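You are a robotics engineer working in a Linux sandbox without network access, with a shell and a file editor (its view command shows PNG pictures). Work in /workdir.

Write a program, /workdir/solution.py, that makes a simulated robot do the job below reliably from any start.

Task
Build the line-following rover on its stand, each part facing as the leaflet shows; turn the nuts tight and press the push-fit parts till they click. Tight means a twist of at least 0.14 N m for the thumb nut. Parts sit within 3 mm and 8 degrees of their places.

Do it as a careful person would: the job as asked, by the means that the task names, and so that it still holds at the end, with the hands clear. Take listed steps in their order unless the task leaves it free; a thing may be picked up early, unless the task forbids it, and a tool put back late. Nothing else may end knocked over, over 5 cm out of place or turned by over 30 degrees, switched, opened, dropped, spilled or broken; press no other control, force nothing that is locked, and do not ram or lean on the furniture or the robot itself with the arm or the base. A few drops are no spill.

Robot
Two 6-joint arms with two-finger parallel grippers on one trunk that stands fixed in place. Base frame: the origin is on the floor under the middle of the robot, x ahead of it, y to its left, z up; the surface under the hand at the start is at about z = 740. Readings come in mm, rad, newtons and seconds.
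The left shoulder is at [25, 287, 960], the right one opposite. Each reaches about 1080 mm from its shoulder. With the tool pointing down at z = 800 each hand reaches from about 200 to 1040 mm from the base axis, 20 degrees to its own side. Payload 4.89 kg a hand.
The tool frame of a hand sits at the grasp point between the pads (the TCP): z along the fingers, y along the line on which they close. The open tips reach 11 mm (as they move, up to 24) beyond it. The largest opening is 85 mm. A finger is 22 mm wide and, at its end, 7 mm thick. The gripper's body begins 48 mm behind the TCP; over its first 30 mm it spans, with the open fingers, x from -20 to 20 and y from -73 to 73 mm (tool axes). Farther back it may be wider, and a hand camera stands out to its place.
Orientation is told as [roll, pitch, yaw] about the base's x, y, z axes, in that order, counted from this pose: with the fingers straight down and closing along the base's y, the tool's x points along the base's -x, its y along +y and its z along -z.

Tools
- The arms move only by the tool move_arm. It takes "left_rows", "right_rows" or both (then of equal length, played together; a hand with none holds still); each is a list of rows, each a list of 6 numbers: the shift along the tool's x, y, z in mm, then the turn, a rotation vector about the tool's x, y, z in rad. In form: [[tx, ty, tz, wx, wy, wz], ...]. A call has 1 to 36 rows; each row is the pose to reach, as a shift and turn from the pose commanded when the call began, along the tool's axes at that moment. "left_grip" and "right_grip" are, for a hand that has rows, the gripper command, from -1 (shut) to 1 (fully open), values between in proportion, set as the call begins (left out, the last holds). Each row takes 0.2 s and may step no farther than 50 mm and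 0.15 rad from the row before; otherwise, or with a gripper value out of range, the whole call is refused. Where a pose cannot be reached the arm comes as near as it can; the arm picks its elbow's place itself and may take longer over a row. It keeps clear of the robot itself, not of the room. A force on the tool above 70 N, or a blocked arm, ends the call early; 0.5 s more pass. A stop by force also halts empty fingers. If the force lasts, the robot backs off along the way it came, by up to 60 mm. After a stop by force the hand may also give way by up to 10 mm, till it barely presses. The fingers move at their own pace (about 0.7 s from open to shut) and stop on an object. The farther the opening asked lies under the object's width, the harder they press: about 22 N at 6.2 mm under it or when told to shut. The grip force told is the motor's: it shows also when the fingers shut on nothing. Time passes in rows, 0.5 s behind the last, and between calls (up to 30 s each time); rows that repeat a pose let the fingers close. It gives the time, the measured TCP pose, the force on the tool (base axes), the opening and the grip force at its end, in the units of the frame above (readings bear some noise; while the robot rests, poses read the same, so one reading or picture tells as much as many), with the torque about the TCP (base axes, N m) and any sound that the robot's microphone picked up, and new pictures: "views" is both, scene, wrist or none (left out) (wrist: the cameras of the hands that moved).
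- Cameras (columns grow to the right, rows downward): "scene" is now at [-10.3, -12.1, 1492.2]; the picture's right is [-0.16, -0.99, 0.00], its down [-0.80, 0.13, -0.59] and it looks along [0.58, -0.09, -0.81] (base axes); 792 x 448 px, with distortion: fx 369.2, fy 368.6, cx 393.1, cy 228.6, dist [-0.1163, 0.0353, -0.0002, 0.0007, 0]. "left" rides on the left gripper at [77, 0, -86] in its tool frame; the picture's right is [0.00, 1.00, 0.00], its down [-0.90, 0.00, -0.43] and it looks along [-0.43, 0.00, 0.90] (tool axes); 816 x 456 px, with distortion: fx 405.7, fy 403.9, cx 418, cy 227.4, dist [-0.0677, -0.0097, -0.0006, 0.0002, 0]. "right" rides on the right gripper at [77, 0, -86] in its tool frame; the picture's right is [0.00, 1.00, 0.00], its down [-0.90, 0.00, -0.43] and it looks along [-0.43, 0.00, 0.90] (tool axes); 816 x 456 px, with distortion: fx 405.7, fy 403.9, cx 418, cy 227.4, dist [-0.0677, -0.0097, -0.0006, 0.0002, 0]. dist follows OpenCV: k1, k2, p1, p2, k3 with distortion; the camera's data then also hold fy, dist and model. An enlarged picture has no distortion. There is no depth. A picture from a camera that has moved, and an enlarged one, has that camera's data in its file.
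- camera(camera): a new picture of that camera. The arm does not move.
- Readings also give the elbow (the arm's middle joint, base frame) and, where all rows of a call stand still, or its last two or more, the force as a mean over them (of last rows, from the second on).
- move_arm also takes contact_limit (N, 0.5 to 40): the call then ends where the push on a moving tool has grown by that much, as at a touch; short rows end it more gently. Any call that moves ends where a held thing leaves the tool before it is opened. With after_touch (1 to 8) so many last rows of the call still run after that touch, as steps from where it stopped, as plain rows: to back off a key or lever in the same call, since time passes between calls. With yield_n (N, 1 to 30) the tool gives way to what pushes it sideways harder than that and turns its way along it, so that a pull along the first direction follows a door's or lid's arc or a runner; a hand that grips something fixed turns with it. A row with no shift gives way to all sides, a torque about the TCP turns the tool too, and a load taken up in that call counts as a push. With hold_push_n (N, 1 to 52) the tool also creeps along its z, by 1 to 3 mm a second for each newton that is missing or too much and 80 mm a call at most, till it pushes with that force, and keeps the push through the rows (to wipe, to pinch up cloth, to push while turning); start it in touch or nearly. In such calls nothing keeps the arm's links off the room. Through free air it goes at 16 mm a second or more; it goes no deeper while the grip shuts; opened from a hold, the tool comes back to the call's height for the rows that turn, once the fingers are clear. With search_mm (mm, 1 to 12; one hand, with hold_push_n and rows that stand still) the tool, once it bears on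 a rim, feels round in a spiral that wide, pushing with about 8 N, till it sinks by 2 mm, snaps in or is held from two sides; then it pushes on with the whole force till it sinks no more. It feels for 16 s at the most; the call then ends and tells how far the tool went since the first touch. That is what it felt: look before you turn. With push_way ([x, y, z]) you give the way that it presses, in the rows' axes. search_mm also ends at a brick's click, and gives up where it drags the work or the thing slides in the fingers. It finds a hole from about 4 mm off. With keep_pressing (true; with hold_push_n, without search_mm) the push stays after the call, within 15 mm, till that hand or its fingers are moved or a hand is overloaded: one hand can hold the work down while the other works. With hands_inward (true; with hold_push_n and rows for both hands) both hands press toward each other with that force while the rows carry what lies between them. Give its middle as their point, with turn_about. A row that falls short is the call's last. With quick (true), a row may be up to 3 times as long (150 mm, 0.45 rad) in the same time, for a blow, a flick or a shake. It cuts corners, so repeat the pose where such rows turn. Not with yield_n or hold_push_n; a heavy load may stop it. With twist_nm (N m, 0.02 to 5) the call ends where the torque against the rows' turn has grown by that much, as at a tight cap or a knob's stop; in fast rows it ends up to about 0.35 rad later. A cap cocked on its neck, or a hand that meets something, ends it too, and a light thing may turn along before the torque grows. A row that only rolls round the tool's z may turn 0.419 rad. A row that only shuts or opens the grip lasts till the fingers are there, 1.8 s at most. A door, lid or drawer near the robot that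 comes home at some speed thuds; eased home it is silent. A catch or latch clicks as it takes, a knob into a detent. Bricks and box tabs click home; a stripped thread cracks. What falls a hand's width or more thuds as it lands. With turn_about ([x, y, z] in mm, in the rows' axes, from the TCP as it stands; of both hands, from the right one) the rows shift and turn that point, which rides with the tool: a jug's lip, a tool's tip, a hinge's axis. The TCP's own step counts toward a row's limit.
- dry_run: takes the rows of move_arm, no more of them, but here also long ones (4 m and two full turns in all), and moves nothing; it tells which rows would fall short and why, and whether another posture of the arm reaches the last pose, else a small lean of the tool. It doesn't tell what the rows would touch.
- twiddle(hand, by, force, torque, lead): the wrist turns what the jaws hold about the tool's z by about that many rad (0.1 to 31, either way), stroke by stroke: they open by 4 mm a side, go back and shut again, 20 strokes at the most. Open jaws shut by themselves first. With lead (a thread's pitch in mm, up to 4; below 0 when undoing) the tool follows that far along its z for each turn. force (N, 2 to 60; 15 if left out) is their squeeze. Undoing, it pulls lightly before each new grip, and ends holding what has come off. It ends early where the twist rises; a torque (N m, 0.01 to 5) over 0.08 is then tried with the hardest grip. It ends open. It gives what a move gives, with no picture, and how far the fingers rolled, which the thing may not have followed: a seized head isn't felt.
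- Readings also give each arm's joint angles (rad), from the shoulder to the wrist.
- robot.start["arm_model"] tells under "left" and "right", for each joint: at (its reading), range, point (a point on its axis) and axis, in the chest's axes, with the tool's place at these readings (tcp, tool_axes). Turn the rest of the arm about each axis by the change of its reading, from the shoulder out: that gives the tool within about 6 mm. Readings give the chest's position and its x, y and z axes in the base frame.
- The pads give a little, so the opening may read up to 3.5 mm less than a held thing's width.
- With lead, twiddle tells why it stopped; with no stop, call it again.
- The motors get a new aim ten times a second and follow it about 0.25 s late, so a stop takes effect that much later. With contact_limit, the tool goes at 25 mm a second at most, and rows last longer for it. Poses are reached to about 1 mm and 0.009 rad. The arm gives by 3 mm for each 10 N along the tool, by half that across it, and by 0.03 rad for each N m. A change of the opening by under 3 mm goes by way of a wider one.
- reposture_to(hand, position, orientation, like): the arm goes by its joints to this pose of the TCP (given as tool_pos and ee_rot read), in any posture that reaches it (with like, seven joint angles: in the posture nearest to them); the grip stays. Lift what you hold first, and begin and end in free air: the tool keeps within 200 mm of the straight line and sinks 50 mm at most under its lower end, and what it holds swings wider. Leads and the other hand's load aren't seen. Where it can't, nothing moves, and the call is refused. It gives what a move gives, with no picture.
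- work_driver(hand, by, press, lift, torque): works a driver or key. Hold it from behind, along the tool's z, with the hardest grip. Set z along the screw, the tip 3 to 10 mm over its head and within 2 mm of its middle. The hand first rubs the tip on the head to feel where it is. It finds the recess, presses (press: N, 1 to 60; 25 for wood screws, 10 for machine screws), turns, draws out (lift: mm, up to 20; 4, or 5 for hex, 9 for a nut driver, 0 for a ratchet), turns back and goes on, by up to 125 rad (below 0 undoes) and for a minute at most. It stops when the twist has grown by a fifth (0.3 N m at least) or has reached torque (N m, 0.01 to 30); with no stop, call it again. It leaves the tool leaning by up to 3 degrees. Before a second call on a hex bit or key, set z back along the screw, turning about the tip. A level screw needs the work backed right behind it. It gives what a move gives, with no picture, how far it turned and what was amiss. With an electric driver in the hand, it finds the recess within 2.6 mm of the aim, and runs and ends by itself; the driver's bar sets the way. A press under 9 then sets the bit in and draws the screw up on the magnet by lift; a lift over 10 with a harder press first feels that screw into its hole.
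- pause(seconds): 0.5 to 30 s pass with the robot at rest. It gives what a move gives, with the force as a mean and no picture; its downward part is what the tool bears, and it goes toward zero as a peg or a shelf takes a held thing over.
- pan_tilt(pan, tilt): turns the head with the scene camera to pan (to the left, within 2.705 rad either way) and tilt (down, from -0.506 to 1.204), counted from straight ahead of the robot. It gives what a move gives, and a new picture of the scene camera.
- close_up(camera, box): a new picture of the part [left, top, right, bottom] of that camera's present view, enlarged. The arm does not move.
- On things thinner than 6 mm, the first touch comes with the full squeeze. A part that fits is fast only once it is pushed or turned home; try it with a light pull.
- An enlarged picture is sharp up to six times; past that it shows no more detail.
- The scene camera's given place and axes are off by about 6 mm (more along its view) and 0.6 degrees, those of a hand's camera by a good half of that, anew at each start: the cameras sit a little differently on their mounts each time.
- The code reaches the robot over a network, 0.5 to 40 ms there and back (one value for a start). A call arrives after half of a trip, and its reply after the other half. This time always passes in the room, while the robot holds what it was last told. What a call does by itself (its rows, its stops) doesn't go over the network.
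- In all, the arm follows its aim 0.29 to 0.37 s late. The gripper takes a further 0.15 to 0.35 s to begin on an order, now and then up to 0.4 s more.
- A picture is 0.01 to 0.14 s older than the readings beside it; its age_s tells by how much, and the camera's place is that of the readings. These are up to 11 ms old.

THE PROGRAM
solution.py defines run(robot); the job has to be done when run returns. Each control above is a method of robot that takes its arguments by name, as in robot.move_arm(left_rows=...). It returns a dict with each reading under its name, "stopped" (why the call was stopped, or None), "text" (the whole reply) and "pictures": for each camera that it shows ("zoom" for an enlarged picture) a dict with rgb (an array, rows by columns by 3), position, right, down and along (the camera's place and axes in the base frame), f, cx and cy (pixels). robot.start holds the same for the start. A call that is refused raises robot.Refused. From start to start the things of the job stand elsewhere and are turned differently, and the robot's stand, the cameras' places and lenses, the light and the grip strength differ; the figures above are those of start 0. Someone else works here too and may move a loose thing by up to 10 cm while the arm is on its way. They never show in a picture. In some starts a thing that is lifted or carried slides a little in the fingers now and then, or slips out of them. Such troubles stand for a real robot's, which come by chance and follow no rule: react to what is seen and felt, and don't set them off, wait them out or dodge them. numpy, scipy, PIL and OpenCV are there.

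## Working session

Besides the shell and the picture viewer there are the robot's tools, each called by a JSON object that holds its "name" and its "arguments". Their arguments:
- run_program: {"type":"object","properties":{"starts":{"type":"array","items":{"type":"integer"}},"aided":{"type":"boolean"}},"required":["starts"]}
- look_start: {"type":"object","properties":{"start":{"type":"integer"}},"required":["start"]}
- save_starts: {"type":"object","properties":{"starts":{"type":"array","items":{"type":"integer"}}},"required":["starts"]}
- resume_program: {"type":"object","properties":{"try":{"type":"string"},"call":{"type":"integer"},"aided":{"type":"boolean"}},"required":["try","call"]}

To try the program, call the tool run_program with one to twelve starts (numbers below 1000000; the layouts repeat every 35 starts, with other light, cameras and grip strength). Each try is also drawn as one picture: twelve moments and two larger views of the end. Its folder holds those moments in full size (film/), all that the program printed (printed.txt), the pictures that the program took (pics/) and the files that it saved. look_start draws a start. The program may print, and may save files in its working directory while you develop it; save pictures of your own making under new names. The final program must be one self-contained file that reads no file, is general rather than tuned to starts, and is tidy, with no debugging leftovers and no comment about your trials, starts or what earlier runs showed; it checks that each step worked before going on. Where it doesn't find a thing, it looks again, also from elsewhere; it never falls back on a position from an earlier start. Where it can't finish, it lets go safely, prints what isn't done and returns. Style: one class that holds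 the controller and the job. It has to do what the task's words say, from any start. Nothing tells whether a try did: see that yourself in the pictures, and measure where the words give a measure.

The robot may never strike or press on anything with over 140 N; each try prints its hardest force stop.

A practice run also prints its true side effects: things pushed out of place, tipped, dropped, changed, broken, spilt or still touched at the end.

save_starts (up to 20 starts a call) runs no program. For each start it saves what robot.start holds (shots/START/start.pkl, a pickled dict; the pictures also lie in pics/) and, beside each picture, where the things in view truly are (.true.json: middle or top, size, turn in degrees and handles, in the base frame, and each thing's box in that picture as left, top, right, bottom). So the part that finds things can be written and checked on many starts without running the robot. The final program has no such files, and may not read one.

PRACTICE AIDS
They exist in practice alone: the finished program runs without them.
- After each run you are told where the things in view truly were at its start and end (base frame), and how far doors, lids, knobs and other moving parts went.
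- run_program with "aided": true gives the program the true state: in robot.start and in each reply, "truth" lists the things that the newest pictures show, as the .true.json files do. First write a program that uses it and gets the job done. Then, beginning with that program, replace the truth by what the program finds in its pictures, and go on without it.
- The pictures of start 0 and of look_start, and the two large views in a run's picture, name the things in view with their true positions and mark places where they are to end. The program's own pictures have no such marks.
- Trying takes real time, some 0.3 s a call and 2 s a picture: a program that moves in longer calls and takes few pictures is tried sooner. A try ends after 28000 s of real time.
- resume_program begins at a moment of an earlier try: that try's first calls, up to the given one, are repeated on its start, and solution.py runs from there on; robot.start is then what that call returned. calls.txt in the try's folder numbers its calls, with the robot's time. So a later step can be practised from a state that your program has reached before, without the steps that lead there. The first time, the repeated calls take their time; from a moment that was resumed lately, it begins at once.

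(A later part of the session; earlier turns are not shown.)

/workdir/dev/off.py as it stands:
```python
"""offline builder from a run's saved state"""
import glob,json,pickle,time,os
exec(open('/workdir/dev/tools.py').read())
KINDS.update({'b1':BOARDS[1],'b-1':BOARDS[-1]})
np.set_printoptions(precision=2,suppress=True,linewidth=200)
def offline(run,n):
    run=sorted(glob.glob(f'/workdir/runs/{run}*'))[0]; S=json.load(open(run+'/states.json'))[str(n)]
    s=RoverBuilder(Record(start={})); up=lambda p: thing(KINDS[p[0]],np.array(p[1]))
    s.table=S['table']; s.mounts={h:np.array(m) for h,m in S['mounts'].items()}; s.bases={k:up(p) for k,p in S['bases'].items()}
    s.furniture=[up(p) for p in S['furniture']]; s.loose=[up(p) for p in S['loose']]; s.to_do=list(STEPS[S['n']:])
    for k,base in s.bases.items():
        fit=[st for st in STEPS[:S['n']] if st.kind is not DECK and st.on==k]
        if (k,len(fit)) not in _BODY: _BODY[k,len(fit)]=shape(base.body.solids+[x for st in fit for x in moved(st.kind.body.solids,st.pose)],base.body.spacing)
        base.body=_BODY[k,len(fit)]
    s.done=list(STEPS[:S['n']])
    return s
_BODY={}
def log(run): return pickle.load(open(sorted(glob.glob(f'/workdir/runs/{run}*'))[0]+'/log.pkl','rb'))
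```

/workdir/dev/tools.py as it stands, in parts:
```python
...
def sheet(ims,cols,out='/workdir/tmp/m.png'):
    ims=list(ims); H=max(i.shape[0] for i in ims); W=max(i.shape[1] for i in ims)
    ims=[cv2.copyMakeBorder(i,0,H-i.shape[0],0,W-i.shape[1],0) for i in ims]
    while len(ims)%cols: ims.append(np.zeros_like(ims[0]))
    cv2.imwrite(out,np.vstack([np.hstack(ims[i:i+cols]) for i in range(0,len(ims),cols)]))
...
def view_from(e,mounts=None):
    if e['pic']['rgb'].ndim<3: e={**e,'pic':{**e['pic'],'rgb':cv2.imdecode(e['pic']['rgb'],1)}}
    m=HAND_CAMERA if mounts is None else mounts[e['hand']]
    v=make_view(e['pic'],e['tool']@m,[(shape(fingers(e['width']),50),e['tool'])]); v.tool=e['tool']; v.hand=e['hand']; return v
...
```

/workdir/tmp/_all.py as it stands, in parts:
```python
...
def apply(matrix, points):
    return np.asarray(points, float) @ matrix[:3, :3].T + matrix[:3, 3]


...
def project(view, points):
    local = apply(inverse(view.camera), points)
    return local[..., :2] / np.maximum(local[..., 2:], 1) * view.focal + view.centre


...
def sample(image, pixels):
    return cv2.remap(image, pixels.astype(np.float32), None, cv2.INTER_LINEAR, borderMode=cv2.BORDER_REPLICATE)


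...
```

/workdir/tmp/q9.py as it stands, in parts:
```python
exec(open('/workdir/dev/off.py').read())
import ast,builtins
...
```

{"name": "run_program", "arguments": {"starts": [30,31,32,33,34,38,45,51,59,64]}}

```text
start 30: the program ran to its end; ended at 2388 s after 967 calls; force stops 0; side effects: none; picture: runs/030_start30/film.png
truly, at the start (base frame, mm): long spacer middle [608.0, 279.0, 763.0], turned -67.0 degrees; long spacer middle [864.0, 397.0, 755.0], turned -12.0 degrees; long spacer middle [532.0, 126.0, 755.0], turned 118.0 degrees; long spacer middle [786.0, 385.0, 755.0], turned -73.0 degrees; top deck middle [878.0, 298.0, 760.0], turned -90.0 degrees; gear motor middle [504.0, 392.0, 756.0], turned 70.0 degrees; rover wheel middle [690.0, 245.0, 776.0], turned -176.0 degrees; line sensor middle [605.0, 243.0, 758.0], turned -78.0 degrees; gear motor middle [749.0, -344.0, 751.0], turned 178.0 degrees; rover wheel middle [690.0, -65.0, 776.0], turned -173.0 degrees; line sensor middle [588.0, 3.0, 750.0], turned 71.0 degrees; battery cell middle [516.0, 49.0, 749.0], turned 30.0 degrees; battery cell middle [857.0, 472.0, 749.0], turned 105.0 degrees; thumb nut middle [811.0, -17.0, 746.0], turned 103.0 degrees; thumb nut middle [800.0, -293.0, 746.0], turned -107.0 degrees; thumb nut middle [528.0, -36.0, 754.0], turned 10.0 degrees
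truly, at the end (base frame, mm): long spacer middle [631.0, 46.0, 787.0], turned -117.0 degrees; long spacer middle [707.0, 40.0, 787.0], turned -57.0 degrees; long spacer middle [633.0, 134.0, 787.0], turned -143.0 degrees; long spacer middle [708.0, 138.0, 787.0], turned 175.0 degrees; top deck middle [670.0, 90.0, 810.0], turned -91.0 degrees; gear motor middle [753.0, 132.0, 783.0], turned -91.0 degrees; rover wheel middle [765.0, 158.0, 783.0], turned 179.0 degrees; line sensor middle [602.0, 65.0, 782.0], turned -91.0 degrees; gear motor middle [752.0, 46.0, 783.0], turned -91.0 degrees; rover wheel middle [763.0, 19.0, 783.0], turned -1.0 degrees; line sensor middle [602.0, 117.0, 782.0], turned -91.0 degrees; battery cell middle [678.0, 107.0, 784.0], turned -91.0 degrees; battery cell middle [678.0, 73.0, 783.0], turned -91.0 degrees; thumb nut middle [632.0, 46.0, 812.0], turned 30.0 degrees; thumb nut middle [707.0, 40.0, 812.0], turned 130.0 degrees; thumb nut middle [633.0, 134.0, 812.0], turned -157.0 degrees
The rover is built.
real 3088 s; {'PROD': 4}

start 31: the program ran to its end; ended at 2540 s after 1026 calls; force stops 0; side effects: none; picture: runs/030_start31/film.png
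truly, at the start (base frame, mm): long spacer middle [508.0, 66.0, 755.0], turned -176.0 degrees; long spacer middle [667.0, 480.0, 755.0], turned 120.0 degrees; long spacer middle [497.0, 341.0, 755.0], turned -131.0 degrees; long spacer middle [781.0, 253.0, 755.0], turned -8.0 degrees; top deck middle [926.0, 349.0, 757.0], turned 99.0 degrees; gear motor middle [604.0, 213.0, 759.0], turned 77.0 degrees; rover wheel middle [690.0, 245.0, 776.0], turned -172.0 degrees; line sensor middle [524.0, 493.0, 750.0], turned 116.0 degrees; gear motor middle [794.0, -80.0, 751.0], turned -40.0 degrees; rover wheel middle [690.0, -65.0, 776.0], turned -175.0 degrees; line sensor middle [600.0, -84.0, 758.0], turned -46.0 degrees; battery cell middle [517.0, 156.0, 749.0], turned 179.0 degrees; battery cell middle [536.0, 396.0, 757.0], turned 103.0 degrees; thumb nut middle [549.0, -135.0, 754.0], turned -100.0 degrees; thumb nut middle [785.0, -203.0, 746.0], turned 42.0 degrees; thumb nut middle [613.0, -14.0, 746.0], turned 95.0 degrees
truly, at the end (base frame, mm): long spacer middle [634.0, 135.0, 787.0], turned -22.0 degrees; long spacer middle [708.0, 41.0, 787.0], turned 24.0 degrees; long spacer middle [710.0, 139.0, 787.0], turned 153.0 degrees; long spacer middle [631.0, 47.0, 787.0], turned -35.0 degrees; top deck middle [670.0, 90.0, 810.0], turned -91.0 degrees; gear motor middle [753.0, 132.0, 783.0], turned -91.0 degrees; rover wheel middle [766.0, 158.0, 783.0], turned 8.0 degrees; line sensor middle [602.0, 65.0, 782.0], turned 89.0 degrees; gear motor middle [752.0, 46.0, 783.0], turned -91.0 degrees; rover wheel middle [763.0, 19.0, 783.0], turned 0.0 degrees; line sensor middle [603.0, 117.0, 782.0], turned -91.0 degrees; battery cell middle [679.0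, 107.0, 783.0], turned -91.0 degrees; battery cell middle [678.0, 73.0, 783.0], turned -91.0 degrees; thumb nut middle [632.0, 47.0, 812.0], turned 139.0 degrees; thumb nut middle [709.0, 139.0, 812.0], turned 108.0 degrees; thumb nut middle [633.0, 135.0, 812.0], turned 40.0 degrees
The rover is built.
real 3251 s; {'FAILED': 1, 'HUNT': 1, 'LOST': 1, 'RELAY': 1, 'PROD': 4}

start 32: the program ran to its end; ended at 2344 s after 963 calls; force stops 0; side effects: none; picture: runs/030_start32/film.png
truly, at the start (base frame, mm): long spacer middle [641.0, 126.0, 763.0], turned -168.0 degrees; long spacer middle [606.0, 75.0, 755.0], turned 59.0 degrees; long spacer middle [528.0, 245.0, 763.0], turned 159.0 degrees; long spacer middle [731.0, 350.0, 763.0], turned 115.0 degrees; top deck middle [886.0, 254.0, 758.0], turned 158.0 degrees; gear motor middle [554.0, 167.0, 759.0], turned 11.0 degrees; rover wheel middle [690.0, 145.0, 776.0], turned -176.0 degrees; line sensor middle [744.0, 223.0, 758.0], turned -105.0 degrees; gear motor middle [629.0, -145.0, 759.0], turned 5.0 degrees; rover wheel middle [701.0, -157.0, 776.0], turned -174.0 degrees; line sensor middle [779.0, -132.0, 750.0], turned -99.0 degrees; battery cell middle [525.0, 13.0, 749.0], turned -21.0 degrees; battery cell middle [558.0, 393.0, 753.0], turned 15.0 degrees; thumb nut middle [750.0, -249.0, 754.0], turned 89.0 degrees; thumb nut middle [739.0, -440.0, 746.0], turned -80.0 degrees; thumb nut middle [864.0, -373.0, 746.0], turned -23.0 degrees
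truly, at the end (base frame, mm): long spacer middle [632.0, -53.0, 787.0], turned 99.0 degrees; long spacer middle [633.0, 34.0, 787.0], turned -159.0 degrees; long spacer middle [709.0, 38.0, 787.0], turned -139.0 degrees; long spacer middle [707.0, -60.0, 787.0], turned 173.0 degrees; top deck middle [671.0, -10.0, 810.0], turned -91.0 degrees; gear motor middle [753.0, 32.0, 783.0], turned -91.0 degrees; rover wheel middle [766.0, 58.0, 783.0], turned 179.0 degrees; line sensor middle [602.0, -35.0, 782.0], turned -91.0 degrees; gear motor middle [752.0, -54.0, 783.0], turned -91.0 degrees; rover wheel middle [763.0, -81.0, 783.0], turned -1.0 degrees; line sensor middle [603.0, 17.0, 782.0], turned 88.0 degrees; battery cell middle [679.0, 7.0, 784.0], turned -91.0 degrees; battery cell middle [678.0, -27.0, 784.0], turned -91.0 degrees; thumb nut middle [633.0, 35.0, 812.0], turned 118.0 degrees; thumb nut middle [707.0, -59.0, 812.0], turned -40.0 degrees; thumb nut middle [709.0, 39.0, 812.0], turned 40.0 degrees
The rover is built.
real 3059 s; {'RELAY': 3, 'PROD': 4}

start 33: the program ran to its end; ended at 2935 s after 1188 calls; force stops 0; side effects: none; picture: runs/030_start33/film.png
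truly, at the start (base frame, mm): long spacer middle [585.0, 219.0, 755.0], turned -84.0 degrees; long spacer middle [742.0, 364.0, 763.0], turned 152.0 degrees; long spacer middle [691.0, 304.0, 763.0], turned -149.0 degrees; long spacer middle [786.0, 288.0, 763.0], turned 126.0 degrees; top deck middle [965.0, 205.0, 760.0], turned -6.0 degrees; gear motor middle [698.0, 196.0, 759.0], turned 90.0 degrees; rover wheel middle [783.0, 149.0, 776.0], turned -176.0 degrees; line sensor middle [875.0, 112.0, 750.0], turned 12.0 degrees; gear motor middle [855.0, -99.0, 751.0], turned -93.0 degrees; rover wheel middle [800.0, -182.0, 776.0], turned -177.0 degrees; line sensor middle [906.0, -217.0, 750.0], turned -43.0 degrees; battery cell middle [630.0, 84.0, 753.0], turned 9.0 degrees; battery cell middle [970.0, 325.0, 749.0], turned -165.0 degrees; thumb nut middle [609.0, -55.0, 746.0], turned 166.0 degrees; thumb nut middle [768.0, -234.0, 754.0], turned -129.0 degrees; thumb nut middle [843.0, -302.0, 754.0], turned -111.0 degrees
truly, at the end (base frame, mm): long spacer middle [733.0, 35.0, 787.0], turned 104.0 degrees; long spacer middle [807.0, -59.0, 787.0], turned 161.0 degrees; long spacer middle [809.0, 39.0, 787.0], turned -84.0 degrees; long spacer middle [731.0, -53.0, 787.0], turned 68.0 degrees; top deck middle [771.0, -9.0, 810.0], turned -91.0 degrees; gear motor middle [853.0, 32.0, 783.0], turned -91.0 degrees; rover wheel middle [865.0, 58.0, 783.0], turned 178.0 degrees; line sensor middle [703.0, 17.0, 782.0], turned 88.0 degrees; gear motor middle [852.0, -54.0, 783.0], turned -91.0 degrees; rover wheel middle [863.0, -81.0, 783.0], turned -1.0 degrees; line sensor middle [702.0, -35.0, 782.0], turned -91.0 degrees; battery cell middle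 [779.0, 7.0, 784.0], turned -91.0 degrees; battery cell middle [778.0, -27.0, 783.0], turned -91.0 degrees; thumb nut middle [733.0, 35.0, 812.0], turned -148.0 degrees; thumb nut middle [809.0, 39.0, 812.0], turned -33.0 degrees; thumb nut middle [807.0, -59.0, 812.0], turned 51.0 degrees
failed 19 mast
The rover is built.
real 3756 s; {'FAILED': 14, 'HUNT': 3, 'LOST': 2, 'PROD': 4}

start 34: the program ran to its end; ended at 2520 s after 956 calls; force stops 0; side effects: none; picture: runs/030_start34/film.png
truly, at the start (base frame, mm): long spacer middle [614.0, 295.0, 763.0], turned -142.0 degrees; long spacer middle [412.0, 56.0, 755.0], turned 166.0 degrees; long spacer middle [730.0, 348.0, 755.0], turned 116.0 degrees; long spacer middle [537.0, 213.0, 763.0], turned -91.0 degrees; top deck middle [763.0, 247.0, 754.0], turned 166.0 degrees; gear motor middle [421.0, 333.0, 759.0], turned -62.0 degrees; rover wheel middle [580.0, 138.0, 776.0], turned -176.0 degrees; line sensor middle [664.0, 214.0, 750.0], turned -76.0 degrees; gear motor middle [506.0, -108.0, 757.0], turned -139.0 degrees; rover wheel middle [590.0, -165.0, 776.0], turned -175.0 degrees; line sensor middle [402.0, -256.0, 750.0], turned -140.0 degrees; battery cell middle [436.0, 133.0, 757.0], turned 24.0 degrees; battery cell middle [607.0, 449.0, 749.0], turned -103.0 degrees; thumb nut middle [441.0, -282.0, 754.0], turned -4.0 degrees; thumb nut middle [433.0, -471.0, 746.0], turned 97.0 degrees; thumb nut middle [605.0, -266.0, 754.0], turned 167.0 degrees
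truly, at the end (base frame, mm): long spacer middle [609.0, 38.0, 787.0], turned -128.0 degrees; long spacer middle [533.0, 34.0, 787.0], turned -86.0 degrees; long spacer middle [607.0, -60.0, 787.0], turned 42.0 degrees; long spacer middle [531.0, -53.0, 787.0], turned 160.0 degrees; top deck middle [570.0, -10.0, 810.0], turned -91.0 degrees; gear motor middle [653.0, 31.0, 783.0], turned -91.0 degrees; rover wheel middle [665.0, 58.0, 783.0], turned 172.0 degrees; line sensor middle [503.0, 17.0, 782.0], turned -91.0 degrees; gear motor middle [652.0, -55.0, 783.0], turned -91.0 degrees; rover wheel middle [663.0, -81.0, 783.0], turned -1.0 degrees; line sensor middle [502.0, -35.0, 782.0], turned -91.0 degrees; battery cell middle [578.0, -27.0, 783.0], turned 88.0 degrees; thumb nut middle [532.0, -53.0, 812.0], turned -97.0 degrees; thumb nut middle [607.0, -60.0, 812.0], turned 157.0 degrees; thumb nut middle [533.0, 35.0, 812.0], turned -106.0 degrees; thumb nut middle [609.0, 38.0, 812.0], turned -80.0 degrees
The rover is built.
real 3310 s; {'FAILED': 3, 'HUNT': 3, 'LOST': 3, 'RELAY': 1, 'PROD': 4}

start 38: the program ran to its end; ended at 2897 s after 1075 calls; force stops 0; side effects: none; picture: runs/030_start38/film.png
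truly, at the start (base frame, mm): long spacer middle [840.0, 514.0, 755.0], turned -66.0 degrees; long spacer middle [586.0, 173.0, 755.0], turned -90.0 degrees; long spacer middle [566.0, 506.0, 755.0], turned 109.0 degrees; long spacer middle [577.0, 306.0, 763.0], turned 3.0 degrees; top deck middle [998.0, 359.0, 755.0], turned 43.0 degrees; gear motor middle [560.0, 129.0, 751.0], turned 103.0 degrees; rover wheel middle [740.0, 295.0, 776.0], turned -178.0 degrees; line sensor middle [889.0, 518.0, 750.0], turned -20.0 degrees; gear motor middle [562.0, -95.0, 757.0], turned -69.0 degrees; rover wheel middle [740.0, -15.0, 776.0], turned -175.0 degrees; line sensor middle [843.0, -213.0, 750.0], turned -27.0 degrees; battery cell middle [869.0, 351.0, 749.0], turned 143.0 degrees; battery cell middle [585.0, 448.0, 757.0], turned 15.0 degrees; thumb nut middle [548.0, -177.0, 746.0], turned -9.0 degrees; thumb nut middle [833.0, 16.0, 746.0], turned -108.0 degrees; thumb nut middle [590.0, 13.0, 754.0], turned 83.0 degrees
truly, at the end (base frame, mm): long spacer middle [840.0, 514.0, 755.0], turned -66.0 degrees; long spacer middle [683.0, 186.0, 787.0], turned 29.0 degrees; long spacer middle [566.0, 506.0, 755.0], turned 109.0 degrees; long spacer middle [577.0, 306.0, 763.0], turned 3.0 degrees; top deck middle [721.0, 141.0, 809.0], turned -91.0 degrees; gear motor middle [803.0, 182.0, 783.0], turned -91.0 degrees; rover wheel middle [815.0, 209.0, 783.0], turned 178.0 degrees; line sensor middle [652.0, 115.0, 782.0], turned 89.0 degrees; gear motor middle [802.0, 96.0, 783.0], turned -91.0 degrees; rover wheel middle [813.0, 70.0, 783.0], turned 172.0 degrees; line sensor middle [653.0, 167.0, 782.0], turned -91.0 degrees; battery cell middle [728.0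, 157.0, 783.0], turned 89.0 degrees; battery cell middle [728.0, 123.0, 784.0], turned -91.0 degrees; thumb nut middle [759.0, 189.0, 812.0], turned 161.0 degrees; thumb nut middle [682.0, 97.0, 811.0], turned 117.0 degrees; thumb nut middle [683.0, 185.0, 812.0], turned -64.0 degrees
failed 9 spacer
failed 10 spacer
failed 11 spacer
The rover is built.
real 3581 s; {'FAILED': 4, 'NOT SEATED': 2, 'HUNT': 2, 'RELAY': 8, 'PROD': 4, 'ERROR': 3, 'SHOVE': 3}

start 45: the program ran to its end; ended at 2397 s after 936 calls; force stops 0; side effects: none; picture: runs/030_start45/film.png
truly, at the start (base frame, mm): long spacer middle [757.0, 106.0, 755.0], turned -150.0 degrees; long spacer middle [451.0, 74.0, 755.0], turned -50.0 degrees; long spacer middle [458.0, 275.0, 755.0], turned -149.0 degrees; long spacer middle [573.0, 337.0, 763.0], turned 116.0 degrees; top deck middle [772.0, 202.0, 760.0], turned 93.0 degrees; gear motor middle [903.0, 254.0, 751.0], turned 83.0 degrees; rover wheel middle [640.0, 145.0, 776.0], turned -177.0 degrees; line sensor middle [438.0, 144.0, 750.0], turned -94.0 degrees; gear motor middle [559.0, -448.0, 751.0], turned 133.0 degrees; rover wheel middle [640.0, -165.0, 776.0], turned -174.0 degrees; line sensor middle [476.0, -424.0, 750.0], turned -16.0 degrees; battery cell middle [484.0, 347.0, 757.0], turned -153.0 degrees; battery cell middle [643.0, 326.0, 757.0], turned 60.0 degrees; thumb nut middle [512.0, -227.0, 754.0], turned 68.0 degrees; thumb nut middle [733.0, -431.0, 746.0], turned 116.0 degrees; thumb nut middle [463.0, -228.0, 751.0], turned 91.0 degrees
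truly, at the end (base frame, mm): long spacer middle [581.0, -54.0, 787.0], turned 100.0 degrees; long spacer middle [582.0, 33.0, 787.0], turned 51.0 degrees; long spacer middle [657.0, -60.0, 787.0], turned -94.0 degrees; long spacer middle [658.0, 38.0, 787.0], turned -164.0 degrees; top deck middle [619.0, -10.0, 810.0], turned -90.0 degrees; gear motor middle [702.0, 32.0, 783.0], turned -91.0 degrees; rover wheel middle [714.0, 59.0, 783.0], turned 179.0 degrees; line sensor middle [552.0, 16.0, 782.0], turned -90.0 degrees; gear motor middle [701.0, -54.0, 783.0], turned -90.0 degrees; rover wheel middle [713.0, -80.0, 783.0], turned 0.0 degrees; line sensor middle [551.0, -36.0, 782.0], turned -90.0 degrees; battery cell middle [628.0, 7.0, 784.0], turned -90.0 degrees; thumb nut middle [582.0, 34.0, 812.0], turned 113.0 degrees; thumb nut middle [657.0, -59.0, 812.0], turned -42.0 degrees; thumb nut middle [658.0, 39.0, 812.0], turned -19.0 degrees; thumb nut middle [581.0, -54.0, 812.0], turned 78.0 degrees
The rover is built.
real 3022 s; {'RELAY': 3, 'PROD': 4}

start 51: the program ran to its end; ended at 2888 s after 1096 calls; force stops 0; side effects: none; picture: runs/030_start51/film.png
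truly, at the start (base frame, mm): long spacer middle [594.0, 214.0, 763.0], turned 138.0 degrees; long spacer middle [758.0, 239.0, 763.0], turned -24.0 degrees; long spacer middle [797.0, 94.0, 746.0], turned -91.0 degrees; long spacer middle [536.0, 141.0, 755.0], turned 111.0 degrees; top deck middle [928.0, 259.0, 755.0], turned 35.0 degrees; gear motor middle [700.0, 192.0, 759.0], turned -20.0 degrees; rover wheel middle [727.0, 93.0, 776.0], turned -180.0 degrees; line sensor middle [817.0, 243.0, 750.0], turned -85.0 degrees; gear motor middle [732.0, -461.0, 755.0], turned 161.0 degrees; rover wheel middle [740.0, -215.0, 776.0], turned -178.0 degrees; line sensor middle [702.0, -269.0, 758.0], turned 178.0 degrees; battery cell middle [584.0, -45.0, 749.0], turned -153.0 degrees; battery cell middle [576.0, 279.0, 757.0], turned -9.0 degrees; thumb nut middle [851.0, -229.0, 746.0], turned -11.0 degrees; thumb nut middle [860.0, -170.0, 746.0], turned -93.0 degrees; thumb nut middle [864.0, -356.0, 746.0], turned 115.0 degrees
truly, at the end (base frame, mm): long spacer middle [757.0, -109.0, 787.0], turned 52.0 degrees; long spacer middle [758.0, -12.0, 787.0], turned -38.0 degrees; long spacer middle [683.0, -16.0, 787.0], turned -180.0 degrees; long spacer middle [681.0, -104.0, 787.0], turned 71.0 degrees; top deck middle [720.0, -60.0, 810.0], turned -91.0 degrees; gear motor middle [802.0, -18.0, 783.0], turned -91.0 degrees; rover wheel middle [815.0, 9.0, 783.0], turned 178.0 degrees; line sensor middle [652.0, -85.0, 782.0], turned -91.0 degrees; gear motor middle [801.0, -104.0, 783.0], turned -91.0 degrees; rover wheel middle [813.0, -130.0, 783.0], turned 0.0 degrees; line sensor middle [652.0, -33.0, 782.0], turned 89.0 degrees; battery cell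 middle [728.0, -43.0, 783.0], turned -90.0 degrees; battery cell middle [728.0, -77.0, 784.0], turned -90.0 degrees; thumb nut middle [757.0, -109.0, 812.0], turned -177.0 degrees; thumb nut middle [681.0, -104.0, 812.0], turned -145.0 degrees; thumb nut middle [758.0, -11.0, 812.0], turned 140.0 degrees
The rover is built.
real 3714 s; {'HUNT': 2, 'LOST': 1, 'RELAY': 2, 'PROD': 4}

start 59: the program ran to its end; ended at 3789 s after 1413 calls; force stops 0; side effects: none; picture: runs/030_start59/film.png
truly, at the start (base frame, mm): long spacer middle [789.0, 254.0, 755.0], turned 161.0 degrees; long spacer middle [546.0, 503.0, 763.0], turned 163.0 degrees; long spacer middle [513.0, 213.0, 755.0], turned 128.0 degrees; long spacer middle [654.0, 523.0, 763.0], turned 102.0 degrees; top deck middle [898.0, 322.0, 760.0], turned -161.0 degrees; gear motor middle [521.0, 134.0, 751.0], turned -151.0 degrees; rover wheel middle [685.0, 307.0, 776.0], turned -176.0 degrees; line sensor middle [792.0, 448.0, 750.0], turned 7.0 degrees; gear motor middle [895.0, -225.0, 751.0], turned -101.0 degrees; rover wheel middle [690.0, -15.0, 776.0], turned -174.0 degrees; line sensor middle [779.0, -169.0, 750.0], turned 79.0 degrees; battery cell middle [510.0, 364.0, 755.0], turned -93.0 degrees; battery cell middle [508.0, 445.0, 755.0], turned -102.0 degrees; thumb nut middle [491.0, -59.0, 746.0], turned 143.0 degrees; thumb nut middle [799.0, -38.0, 746.0], turned 102.0 degrees; thumb nut middle [670.0, 46.0, 746.0], turned -155.0 degrees
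truly, at the end (base frame, mm): long spacer middle [632.0, 96.0, 787.0], turned -169.0 degrees; long spacer middle [707.0, 90.0, 787.0], turned 117.0 degrees; long spacer middle [633.0, 184.0, 787.0], turned -91.0 degrees; long spacer middle [709.0, 188.0, 787.0], turned 77.0 degrees; top deck middle [670.0, 140.0, 810.0], turned -91.0 degrees; gear motor middle [753.0, 181.0, 783.0], turned -91.0 degrees; rover wheel middle [765.0, 208.0, 783.0], turned 0.0 degrees; line sensor middle [603.0, 167.0, 782.0], turned -91.0 degrees; gear motor middle [752.0, 95.0, 783.0], turned -91.0 degrees; rover wheel middle [763.0, 69.0, 783.0], turned 1.0 degrees; line sensor middle [602.0, 115.0, 782.0], turned 89.0 degrees; battery cell middle [679.0, 157.0, 784.0], turned -91.0 degrees; battery cell middle [678.0, 123.0, 784.0], turned -91.0 degrees; thumb nut middle [707.0, 90.0, 812.0], turned 101.0 degrees; thumb nut middle [709.0, 188.0, 812.0], turned 138.0 degrees; thumb nut middle [633.0, 185.0, 812.0], turned 19.0 degrees
The rover is built.
real 4652 s; {'FAILED': 2, 'HUNT': 5, 'RELAY': 47, 'PROD': 4, 'AWKWARD': 1, 'SHOVE': 4}

start 64: the program ran to its end; ended at 2661 s after 1073 calls; force stops 0; side effects: none; picture: runs/030_start64/film.png
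truly, at the start (base frame, mm): long spacer middle [554.0, -7.0, 755.0], turned 23.0 degrees; long spacer middle [710.0, 199.0, 763.0], turned -137.0 degrees; long spacer middle [808.0, 199.0, 755.0], turned 106.0 degrees; long spacer middle [692.0, 379.0, 755.0], turned -155.0 degrees; top deck middle [916.0, 308.0, 748.0], turned 180.0 degrees; gear motor middle [569.0, 313.0, 758.0], turned 123.0 degrees; rover wheel middle [740.0, 145.0, 776.0], turned -176.0 degrees; line sensor middle [878.0, 35.0, 750.0], turned 145.0 degrees; gear motor middle [593.0, -216.0, 759.0], turned 18.0 degrees; rover wheel middle [740.0, -165.0, 776.0], turned -173.0 degrees; line sensor middle [750.0, -437.0, 750.0], turned -91.0 degrees; battery cell middle [813.0, 449.0, 749.0], turned -90.0 degrees; battery cell middle [912.0, 123.0, 749.0], turned 94.0 degrees; thumb nut middle [595.0, -73.0, 746.0], turned -11.0 degrees; thumb nut middle [825.0, -184.0, 746.0], turned -139.0 degrees; thumb nut middle [835.0, -332.0, 746.0], turned -170.0 degrees
truly, at the end (base frame, mm): long spacer middle [681.0, 33.0, 787.0], turned -113.0 degrees; long spacer middle [681.0, -54.0, 787.0], turned 28.0 degrees; long spacer middle [757.0, 39.0, 787.0], turned -139.0 degrees; long spacer middle [757.0, -60.0, 787.0], turned 130.0 degrees; top deck middle [720.0, -11.0, 810.0], turned -90.0 degrees; gear motor middle [801.0, 33.0, 783.0], turned -90.0 degrees; rover wheel middle [813.0, 59.0, 783.0], turned 179.0 degrees; line sensor middle [651.0, 16.0, 782.0], turned -90.0 degrees; gear motor middle [801.0, -54.0, 783.0], turned -90.0 degrees; rover wheel middle [813.0, -80.0, 783.0], turned 0.0 degrees; line sensor middle [651.0, -36.0, 782.0], turned -90.0 degrees; battery cell middle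 [727.0, -27.0, 784.0], turned 90.0 degrees; battery cell middle [727.0, 7.0, 784.0], turned -90.0 degrees; thumb nut middle [757.0, -59.0, 812.0], turned -173.0 degrees; thumb nut middle [681.0, 34.0, 812.0], turned -86.0 degrees; thumb nut middle [758.0, 39.0, 812.0], turned -138.0 degrees
The rover is built.
real 3439 s; {'HUNT': 1, 'PROD': 4}
```

```bash
cd /workdir && cat > tmp/q10.py <<'E'
exec(open('/workdir/dev/off.py').read())
ims=[]
for st in (30,31,32,33,34,38,45,51,59,64):
    L=log(f'030_start{st}'); E=[e for e in L['log'] if e['step']==8 and e['radius']==170 and 'notes' not in e]
    C=L['things'][0][1]; e=min(E,key=lambda e:np.linalg.norm(e['point']-C[:3,3])); v=view_from(e,L['mounts'])
    xs,ys=np.meshgrid(np.arange(110,-110,-0.75),np.arange(110,-110,-0.75),indexing='ij'); G=apply(C,np.stack([xs,ys,0*xs+15],-1))
    im=sample(v.rgb,project(v,G))[...,::-1].copy(); cv2.putText(im,str(st),(5,20),0,0.7,(0,0,255),2); ims.append(im)
sheet(ims,5)
E
python tmp/q10.py; grep -n "== 19" -A70 runs/030_start33/trace.txt | cut -c1-210
```

```text
206:[3513s c1047] == 19 mast
207-[3522s c1052]  locate mast True [ 746.8 -385.6  787.7] z[-0.  0.  1.] x[ 0.91 -0.41  0.  ] moved [0.7 0. ] views [253, 254] share 0.7 
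208-[3524s c1052]  plan  right w 22 open 35 cost 0.0 take z [ 0.15 -0.21 -0.97] goal [860.2 -10.9 857.2] z[ 0.26 -0.01 -0.97] x[-0.97  0.01 -0.26] spare 260
209-[3534s c1061]  take w 21.4 [ 0.59  0.    0.81 -0.07 -0.09 -0.08] view 255
210-[3537s c1063]    . {} d [ 806.9 -182.2  868.1] F [-0.4, -0.6, 0.2] w 0.1 ['stopped in row 14 (right hand): the held thing left the tool; the commanded pose is now the measured one']
211-[3537s c1063]   TRAVEL FAILED right [860.6 -10.8 878.6] z[ 0.26 -0.01 -0.97] x[-0.97  0.02 -0.26] from [ 806.9 -182.2  868.1] z[ 0.2  -0.11 -0.97] x[-0.89  0.39 -0.23]
212-[3538s c1064]  LOST mast [ 809.3 -183.9  822.6] z[ 0.03 -0.    1.  ] x[ 0.91 -0.41 -0.03]
213-[3548s c1071]   places [[835, -213, 752], [778, -63, 812], [808, -191, 812], [758, -271, 812]]
214-[3567s c1076]  locate mast True [ 811.  -238.6  757.1] z[0.7  0.71 0.09] x[ 0.33 -0.43  0.84] moved [6.89 0.01] views [259, 260] share 0.77 
215-[3567s c1076]   follow 3 views (256, 258) doubtful [] missing 0
216-[3567s c1076]  HUNT mast [ 809.27 -183.94  822.6 ] missing 0 [('[ 811.  -238.6  757.1] z[0.7  0.71 0.09] x[ 0.33 -0.43  0.84]', np.float64(0.77), '')]
217-[3576s c1081]  locate mast True [ 810.9 -238.5  757.3] z[0.7  0.71 0.08] x[ 0.49 -0.56  0.67] moved [0.3 0. ] views [261, 262] share 0.77 
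218-[3577s c1081]  plan  right w 22 open 35 cost 0.8 take z [-0.14 -0.46 -0.88] goal [854.6 -28.1 851.3] z[ 0.44  0.74 -0.5 ] x[-0.26 -0.43 -0.86] spare 52
219-[3582s c1085]    . {'contact_limit': 5} d [ 834.8 -202.9  789.9] F [0.3, -0.1, 1.3] w 35.1 ['touch']
220-[3583s c1086]  TAKE FAILED w 35.1 False view 263
221-[3592s c1091]  locate mast True [ 811.2 -238.5  756.6] z[0.69 0.71 0.09] x[ 0.34 -0.44  0.83] moved [0.74 0.01] views [264, 265] share 0.75 
222-[3593s c1091]  plan  right w 22 open 35 cost 0.8 take z [-0.13 -0.46 -0.88] goal [854.6 -28.1 851.3] z[ 0.44  0.74 -0.5 ] x[0.26 0.43 0.86] spare 55
223-[3598s c1095]    . {'contact_limit': 5} d [ 834.7 -203.2  790.2] F [0.6, 0.5, 1.2] w 35.1 ['touch']
224-[3599s c1096]  TAKE FAILED w 35.1 False view 266
225-[3608s c1101]  locate mast True [ 811.  -238.4  757.1] z[0.7  0.71 0.09] x[ 0.25 -0.36  0.9 ] moved [0.49 0.01] views [267, 268] share 0.79 
226-[3609s c1101]  plan  right w 22 open 35 cost 0.8 take z [-0.14 -0.46 -0.88] goal [854.6 -28.1 851.3] z[ 0.44  0.74 -0.5 ] x[-0.26 -0.43 -0.86] spare 53
227-[3615s c1105]    . {'contact_limit': 5} d [ 834.4 -202.9  790.4] F [-0.5, 0.6, -0.5] w 35.1 ['touch']
228-[3615s c1106]  TAKE FAILED w 35.1 False view 269
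229-[3624s c1111]  locate mast True [ 811.2 -238.6  757.7] z[0.7  0.71 0.08] x[ 0.34 -0.43  0.84] moved [0.72 0.01] views [270, 271] share 0.74 
230-[3625s c1111]  plan  right w 22 open 35 cost 0.8 take z [-0.14 -0.46 -0.87] goal [854.6 -28.1 851.3] z[ 0.44  0.74 -0.5 ] x[0.26 0.43 0.86] spare 51
231-[3631s c1115]    . {'contact_limit': 5} d [ 835. -204.  791.] F [0.3, -0.9, 1.2] w 35.3 ['touch']
232-[3632s c1116]  TAKE FAILED w 35.3 False view 272
233-[3642s c1121]  locate mast True [ 810.9 -238.5  757.3] z[0.7  0.71 0.09] x[ 0.47 -0.55  0.69] moved [0.49 0.01] views [273, 274] share 0.79 
234-[3642s c1121]  plan  right w 22 open 35 cost 0.8 take z [-0.14 -0.46 -0.88] goal [854.6 -28.1 851.3] z[ 0.44  0.74 -0.5 ] x[-0.26 -0.43 -0.86] spare 54
235-[3648s c1125]    . {'contact_limit': 5} d [ 834.4 -202.8  790.3] F [0.2, 0.2, 1.2] w 34.8 ['touch']
236-[3649s c1126]  TAKE FAILED w 34.8 False view 275
237-[3658s c1131]  locate mast True [ 811.2 -238.5  756.7] z[0.7  0.71 0.09] x[ 0.61 -0.66  0.44] moved [0.69 0.  ] views [276, 277] share 0.79 
238-[3659s c1131]  plan  right w 22 open 35 cost 0.8 take z [-0.13 -0.46 -0.88] goal [854.6 -28.1 851.3] z[ 0.44  0.74 -0.5 ] x[0.26 0.43 0.86] spare 54
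239-[3665s c1135]    . {'contact_limit': 5} d [ 834.6 -202.8  790.1] F [0.5, 1.0, 0.7] w 35.2 ['touch']
240-[3666s c1136]  TAKE FAILED w 35.2 False view 278
241-[3675s c1141]  locate mast True [ 810.8 -238.6  757.6] z[0.7  0.71 0.08] x[ 0.44 -0.52  0.73] moved [0.94 0.01] views [279, 280] share 0.76 
242-[3676s c1141]  plan  right w 22 open 35 cost 0.8 take z [-0.14 -0.46 -0.88] goal [854.6 -28.1 851.3] z[ 0.44  0.74 -0.5 ] x[-0.26 -0.43 -0.86] spare 53
243-[3682s c1145]    . {'contact_limit': 5} d [ 834.2 -203.7  790.5] F [-0.1, -0.1, 1.4] w 35.6 ['touch']
244-[3683s c1146]  TAKE FAILED w 35.6 False view 281
245-[3694s c1151]  locate mast True [ 811.  -238.6  756.8] z[0.7  0.71 0.09] x[ 0.59 -0.64  0.5 ] moved [0.75 0.01] views [282, 283] share 0.78 
246-[3695s c1151]  plan  right w 22 open 35 cost 0.8 take z [-0.14 -0.46 -0.88] goal [854.6 -28.1 851.3] z[ 0.44  0.74 -0.5 ] x[0.26 0.43 0.86] spare 54
247-[3701s c1155]    . {'contact_limit': 5} d [ 834.8 -203.3  790.2] F [-0.5, 0.2, 1.5] w 35.5 ['touch']
248-[3702s c1156]  TAKE FAILED w 35.5 False view 284
249-[3712s c1161]  locate mast True [ 811.1 -238.7  757.3] z[0.7  0.71 0.08] x[ 0.68 -0.69  0.25] moved [0.45 0.01] views [285, 286] share 0.77 
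250-[3712s c1161]  plan  right w 22 open 35 cost 0.8 take z [-0.14 -0.46 -0.87] goal [854.6 -28.1 851.3] z[ 0.44  0.74 -0.5 ] x[-0.26 -0.43 -0.86] spare 52
251-[3718s c1165]    . {'contact_limit': 5} d [ 835.4 -203.2  790.4] F [0.0, 0.3, 0.3] w 34.8 ['touch']
252-[3719s c1166]  TAKE FAILED w 34.8 False view 287
253-[3729s c1171]  locate mast True [ 811.  -238.7  757.3] z[0.7  0.71 0.08] x[ 0.71 -0.7   0.01] moved [0.13 0.  ] views [288, 289] share 0.77 
254-[3730s c1171]  plan  right w 22 open 35 cost 0.8 take z [-0.14 -0.46 -0.88] goal [854.6 -28.1 851.3] z[ 0.44  0.74 -0.5 ] x[0.26 0.43 0.86] spare 53
255-[3737s c1175]    . {'contact_limit': 5} d [ 834.3 -202.6  790. ] F [-0.3, 0.9, 0.5] w 35.2 ['touch']
256-[3737s c1176]  TAKE FAILED w 35.2 False view 290
257-[3746s c1181]  locate mast True [ 811.  -238.6  757.1] z[0.7  0.71 0.09] x[ 0.72 -0.69 -0.12] moved [0.25 0.01] views [291, 292] share 0.8 
258-[3747s c1181]  plan  right w 22 open 35 cost 0.8 take z [-0.13 -0.46 -0.88] goal [854.6 -28.1 851.3] z[ 0.44  0.74 -0.5 ] x[-0.26 -0.43 -0.86] spare 54
259-[3753s c1185]    . {'contact_limit': 5} d [ 835.2 -203.6  790.8] F [-0.1, 0.2, 0.7] w 35.8 ['touch']
260-[3754s c1186]  TAKE FAILED w 35.8 False view 293
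261-[3754s c1186] STEP FAILED
262-[3756s c1188] cpu {'play': 4, 'travel': 20, 'picture': 7, 'look': 46, 'go_and_look': 56, 'calibrate': 14, 'sweep': 17, 'find_furniture': 9, 'places_for': 25, 'identify': 229, 'find_parts': 134, 'survey': 16
263-[3756s c1188] mem 470
```

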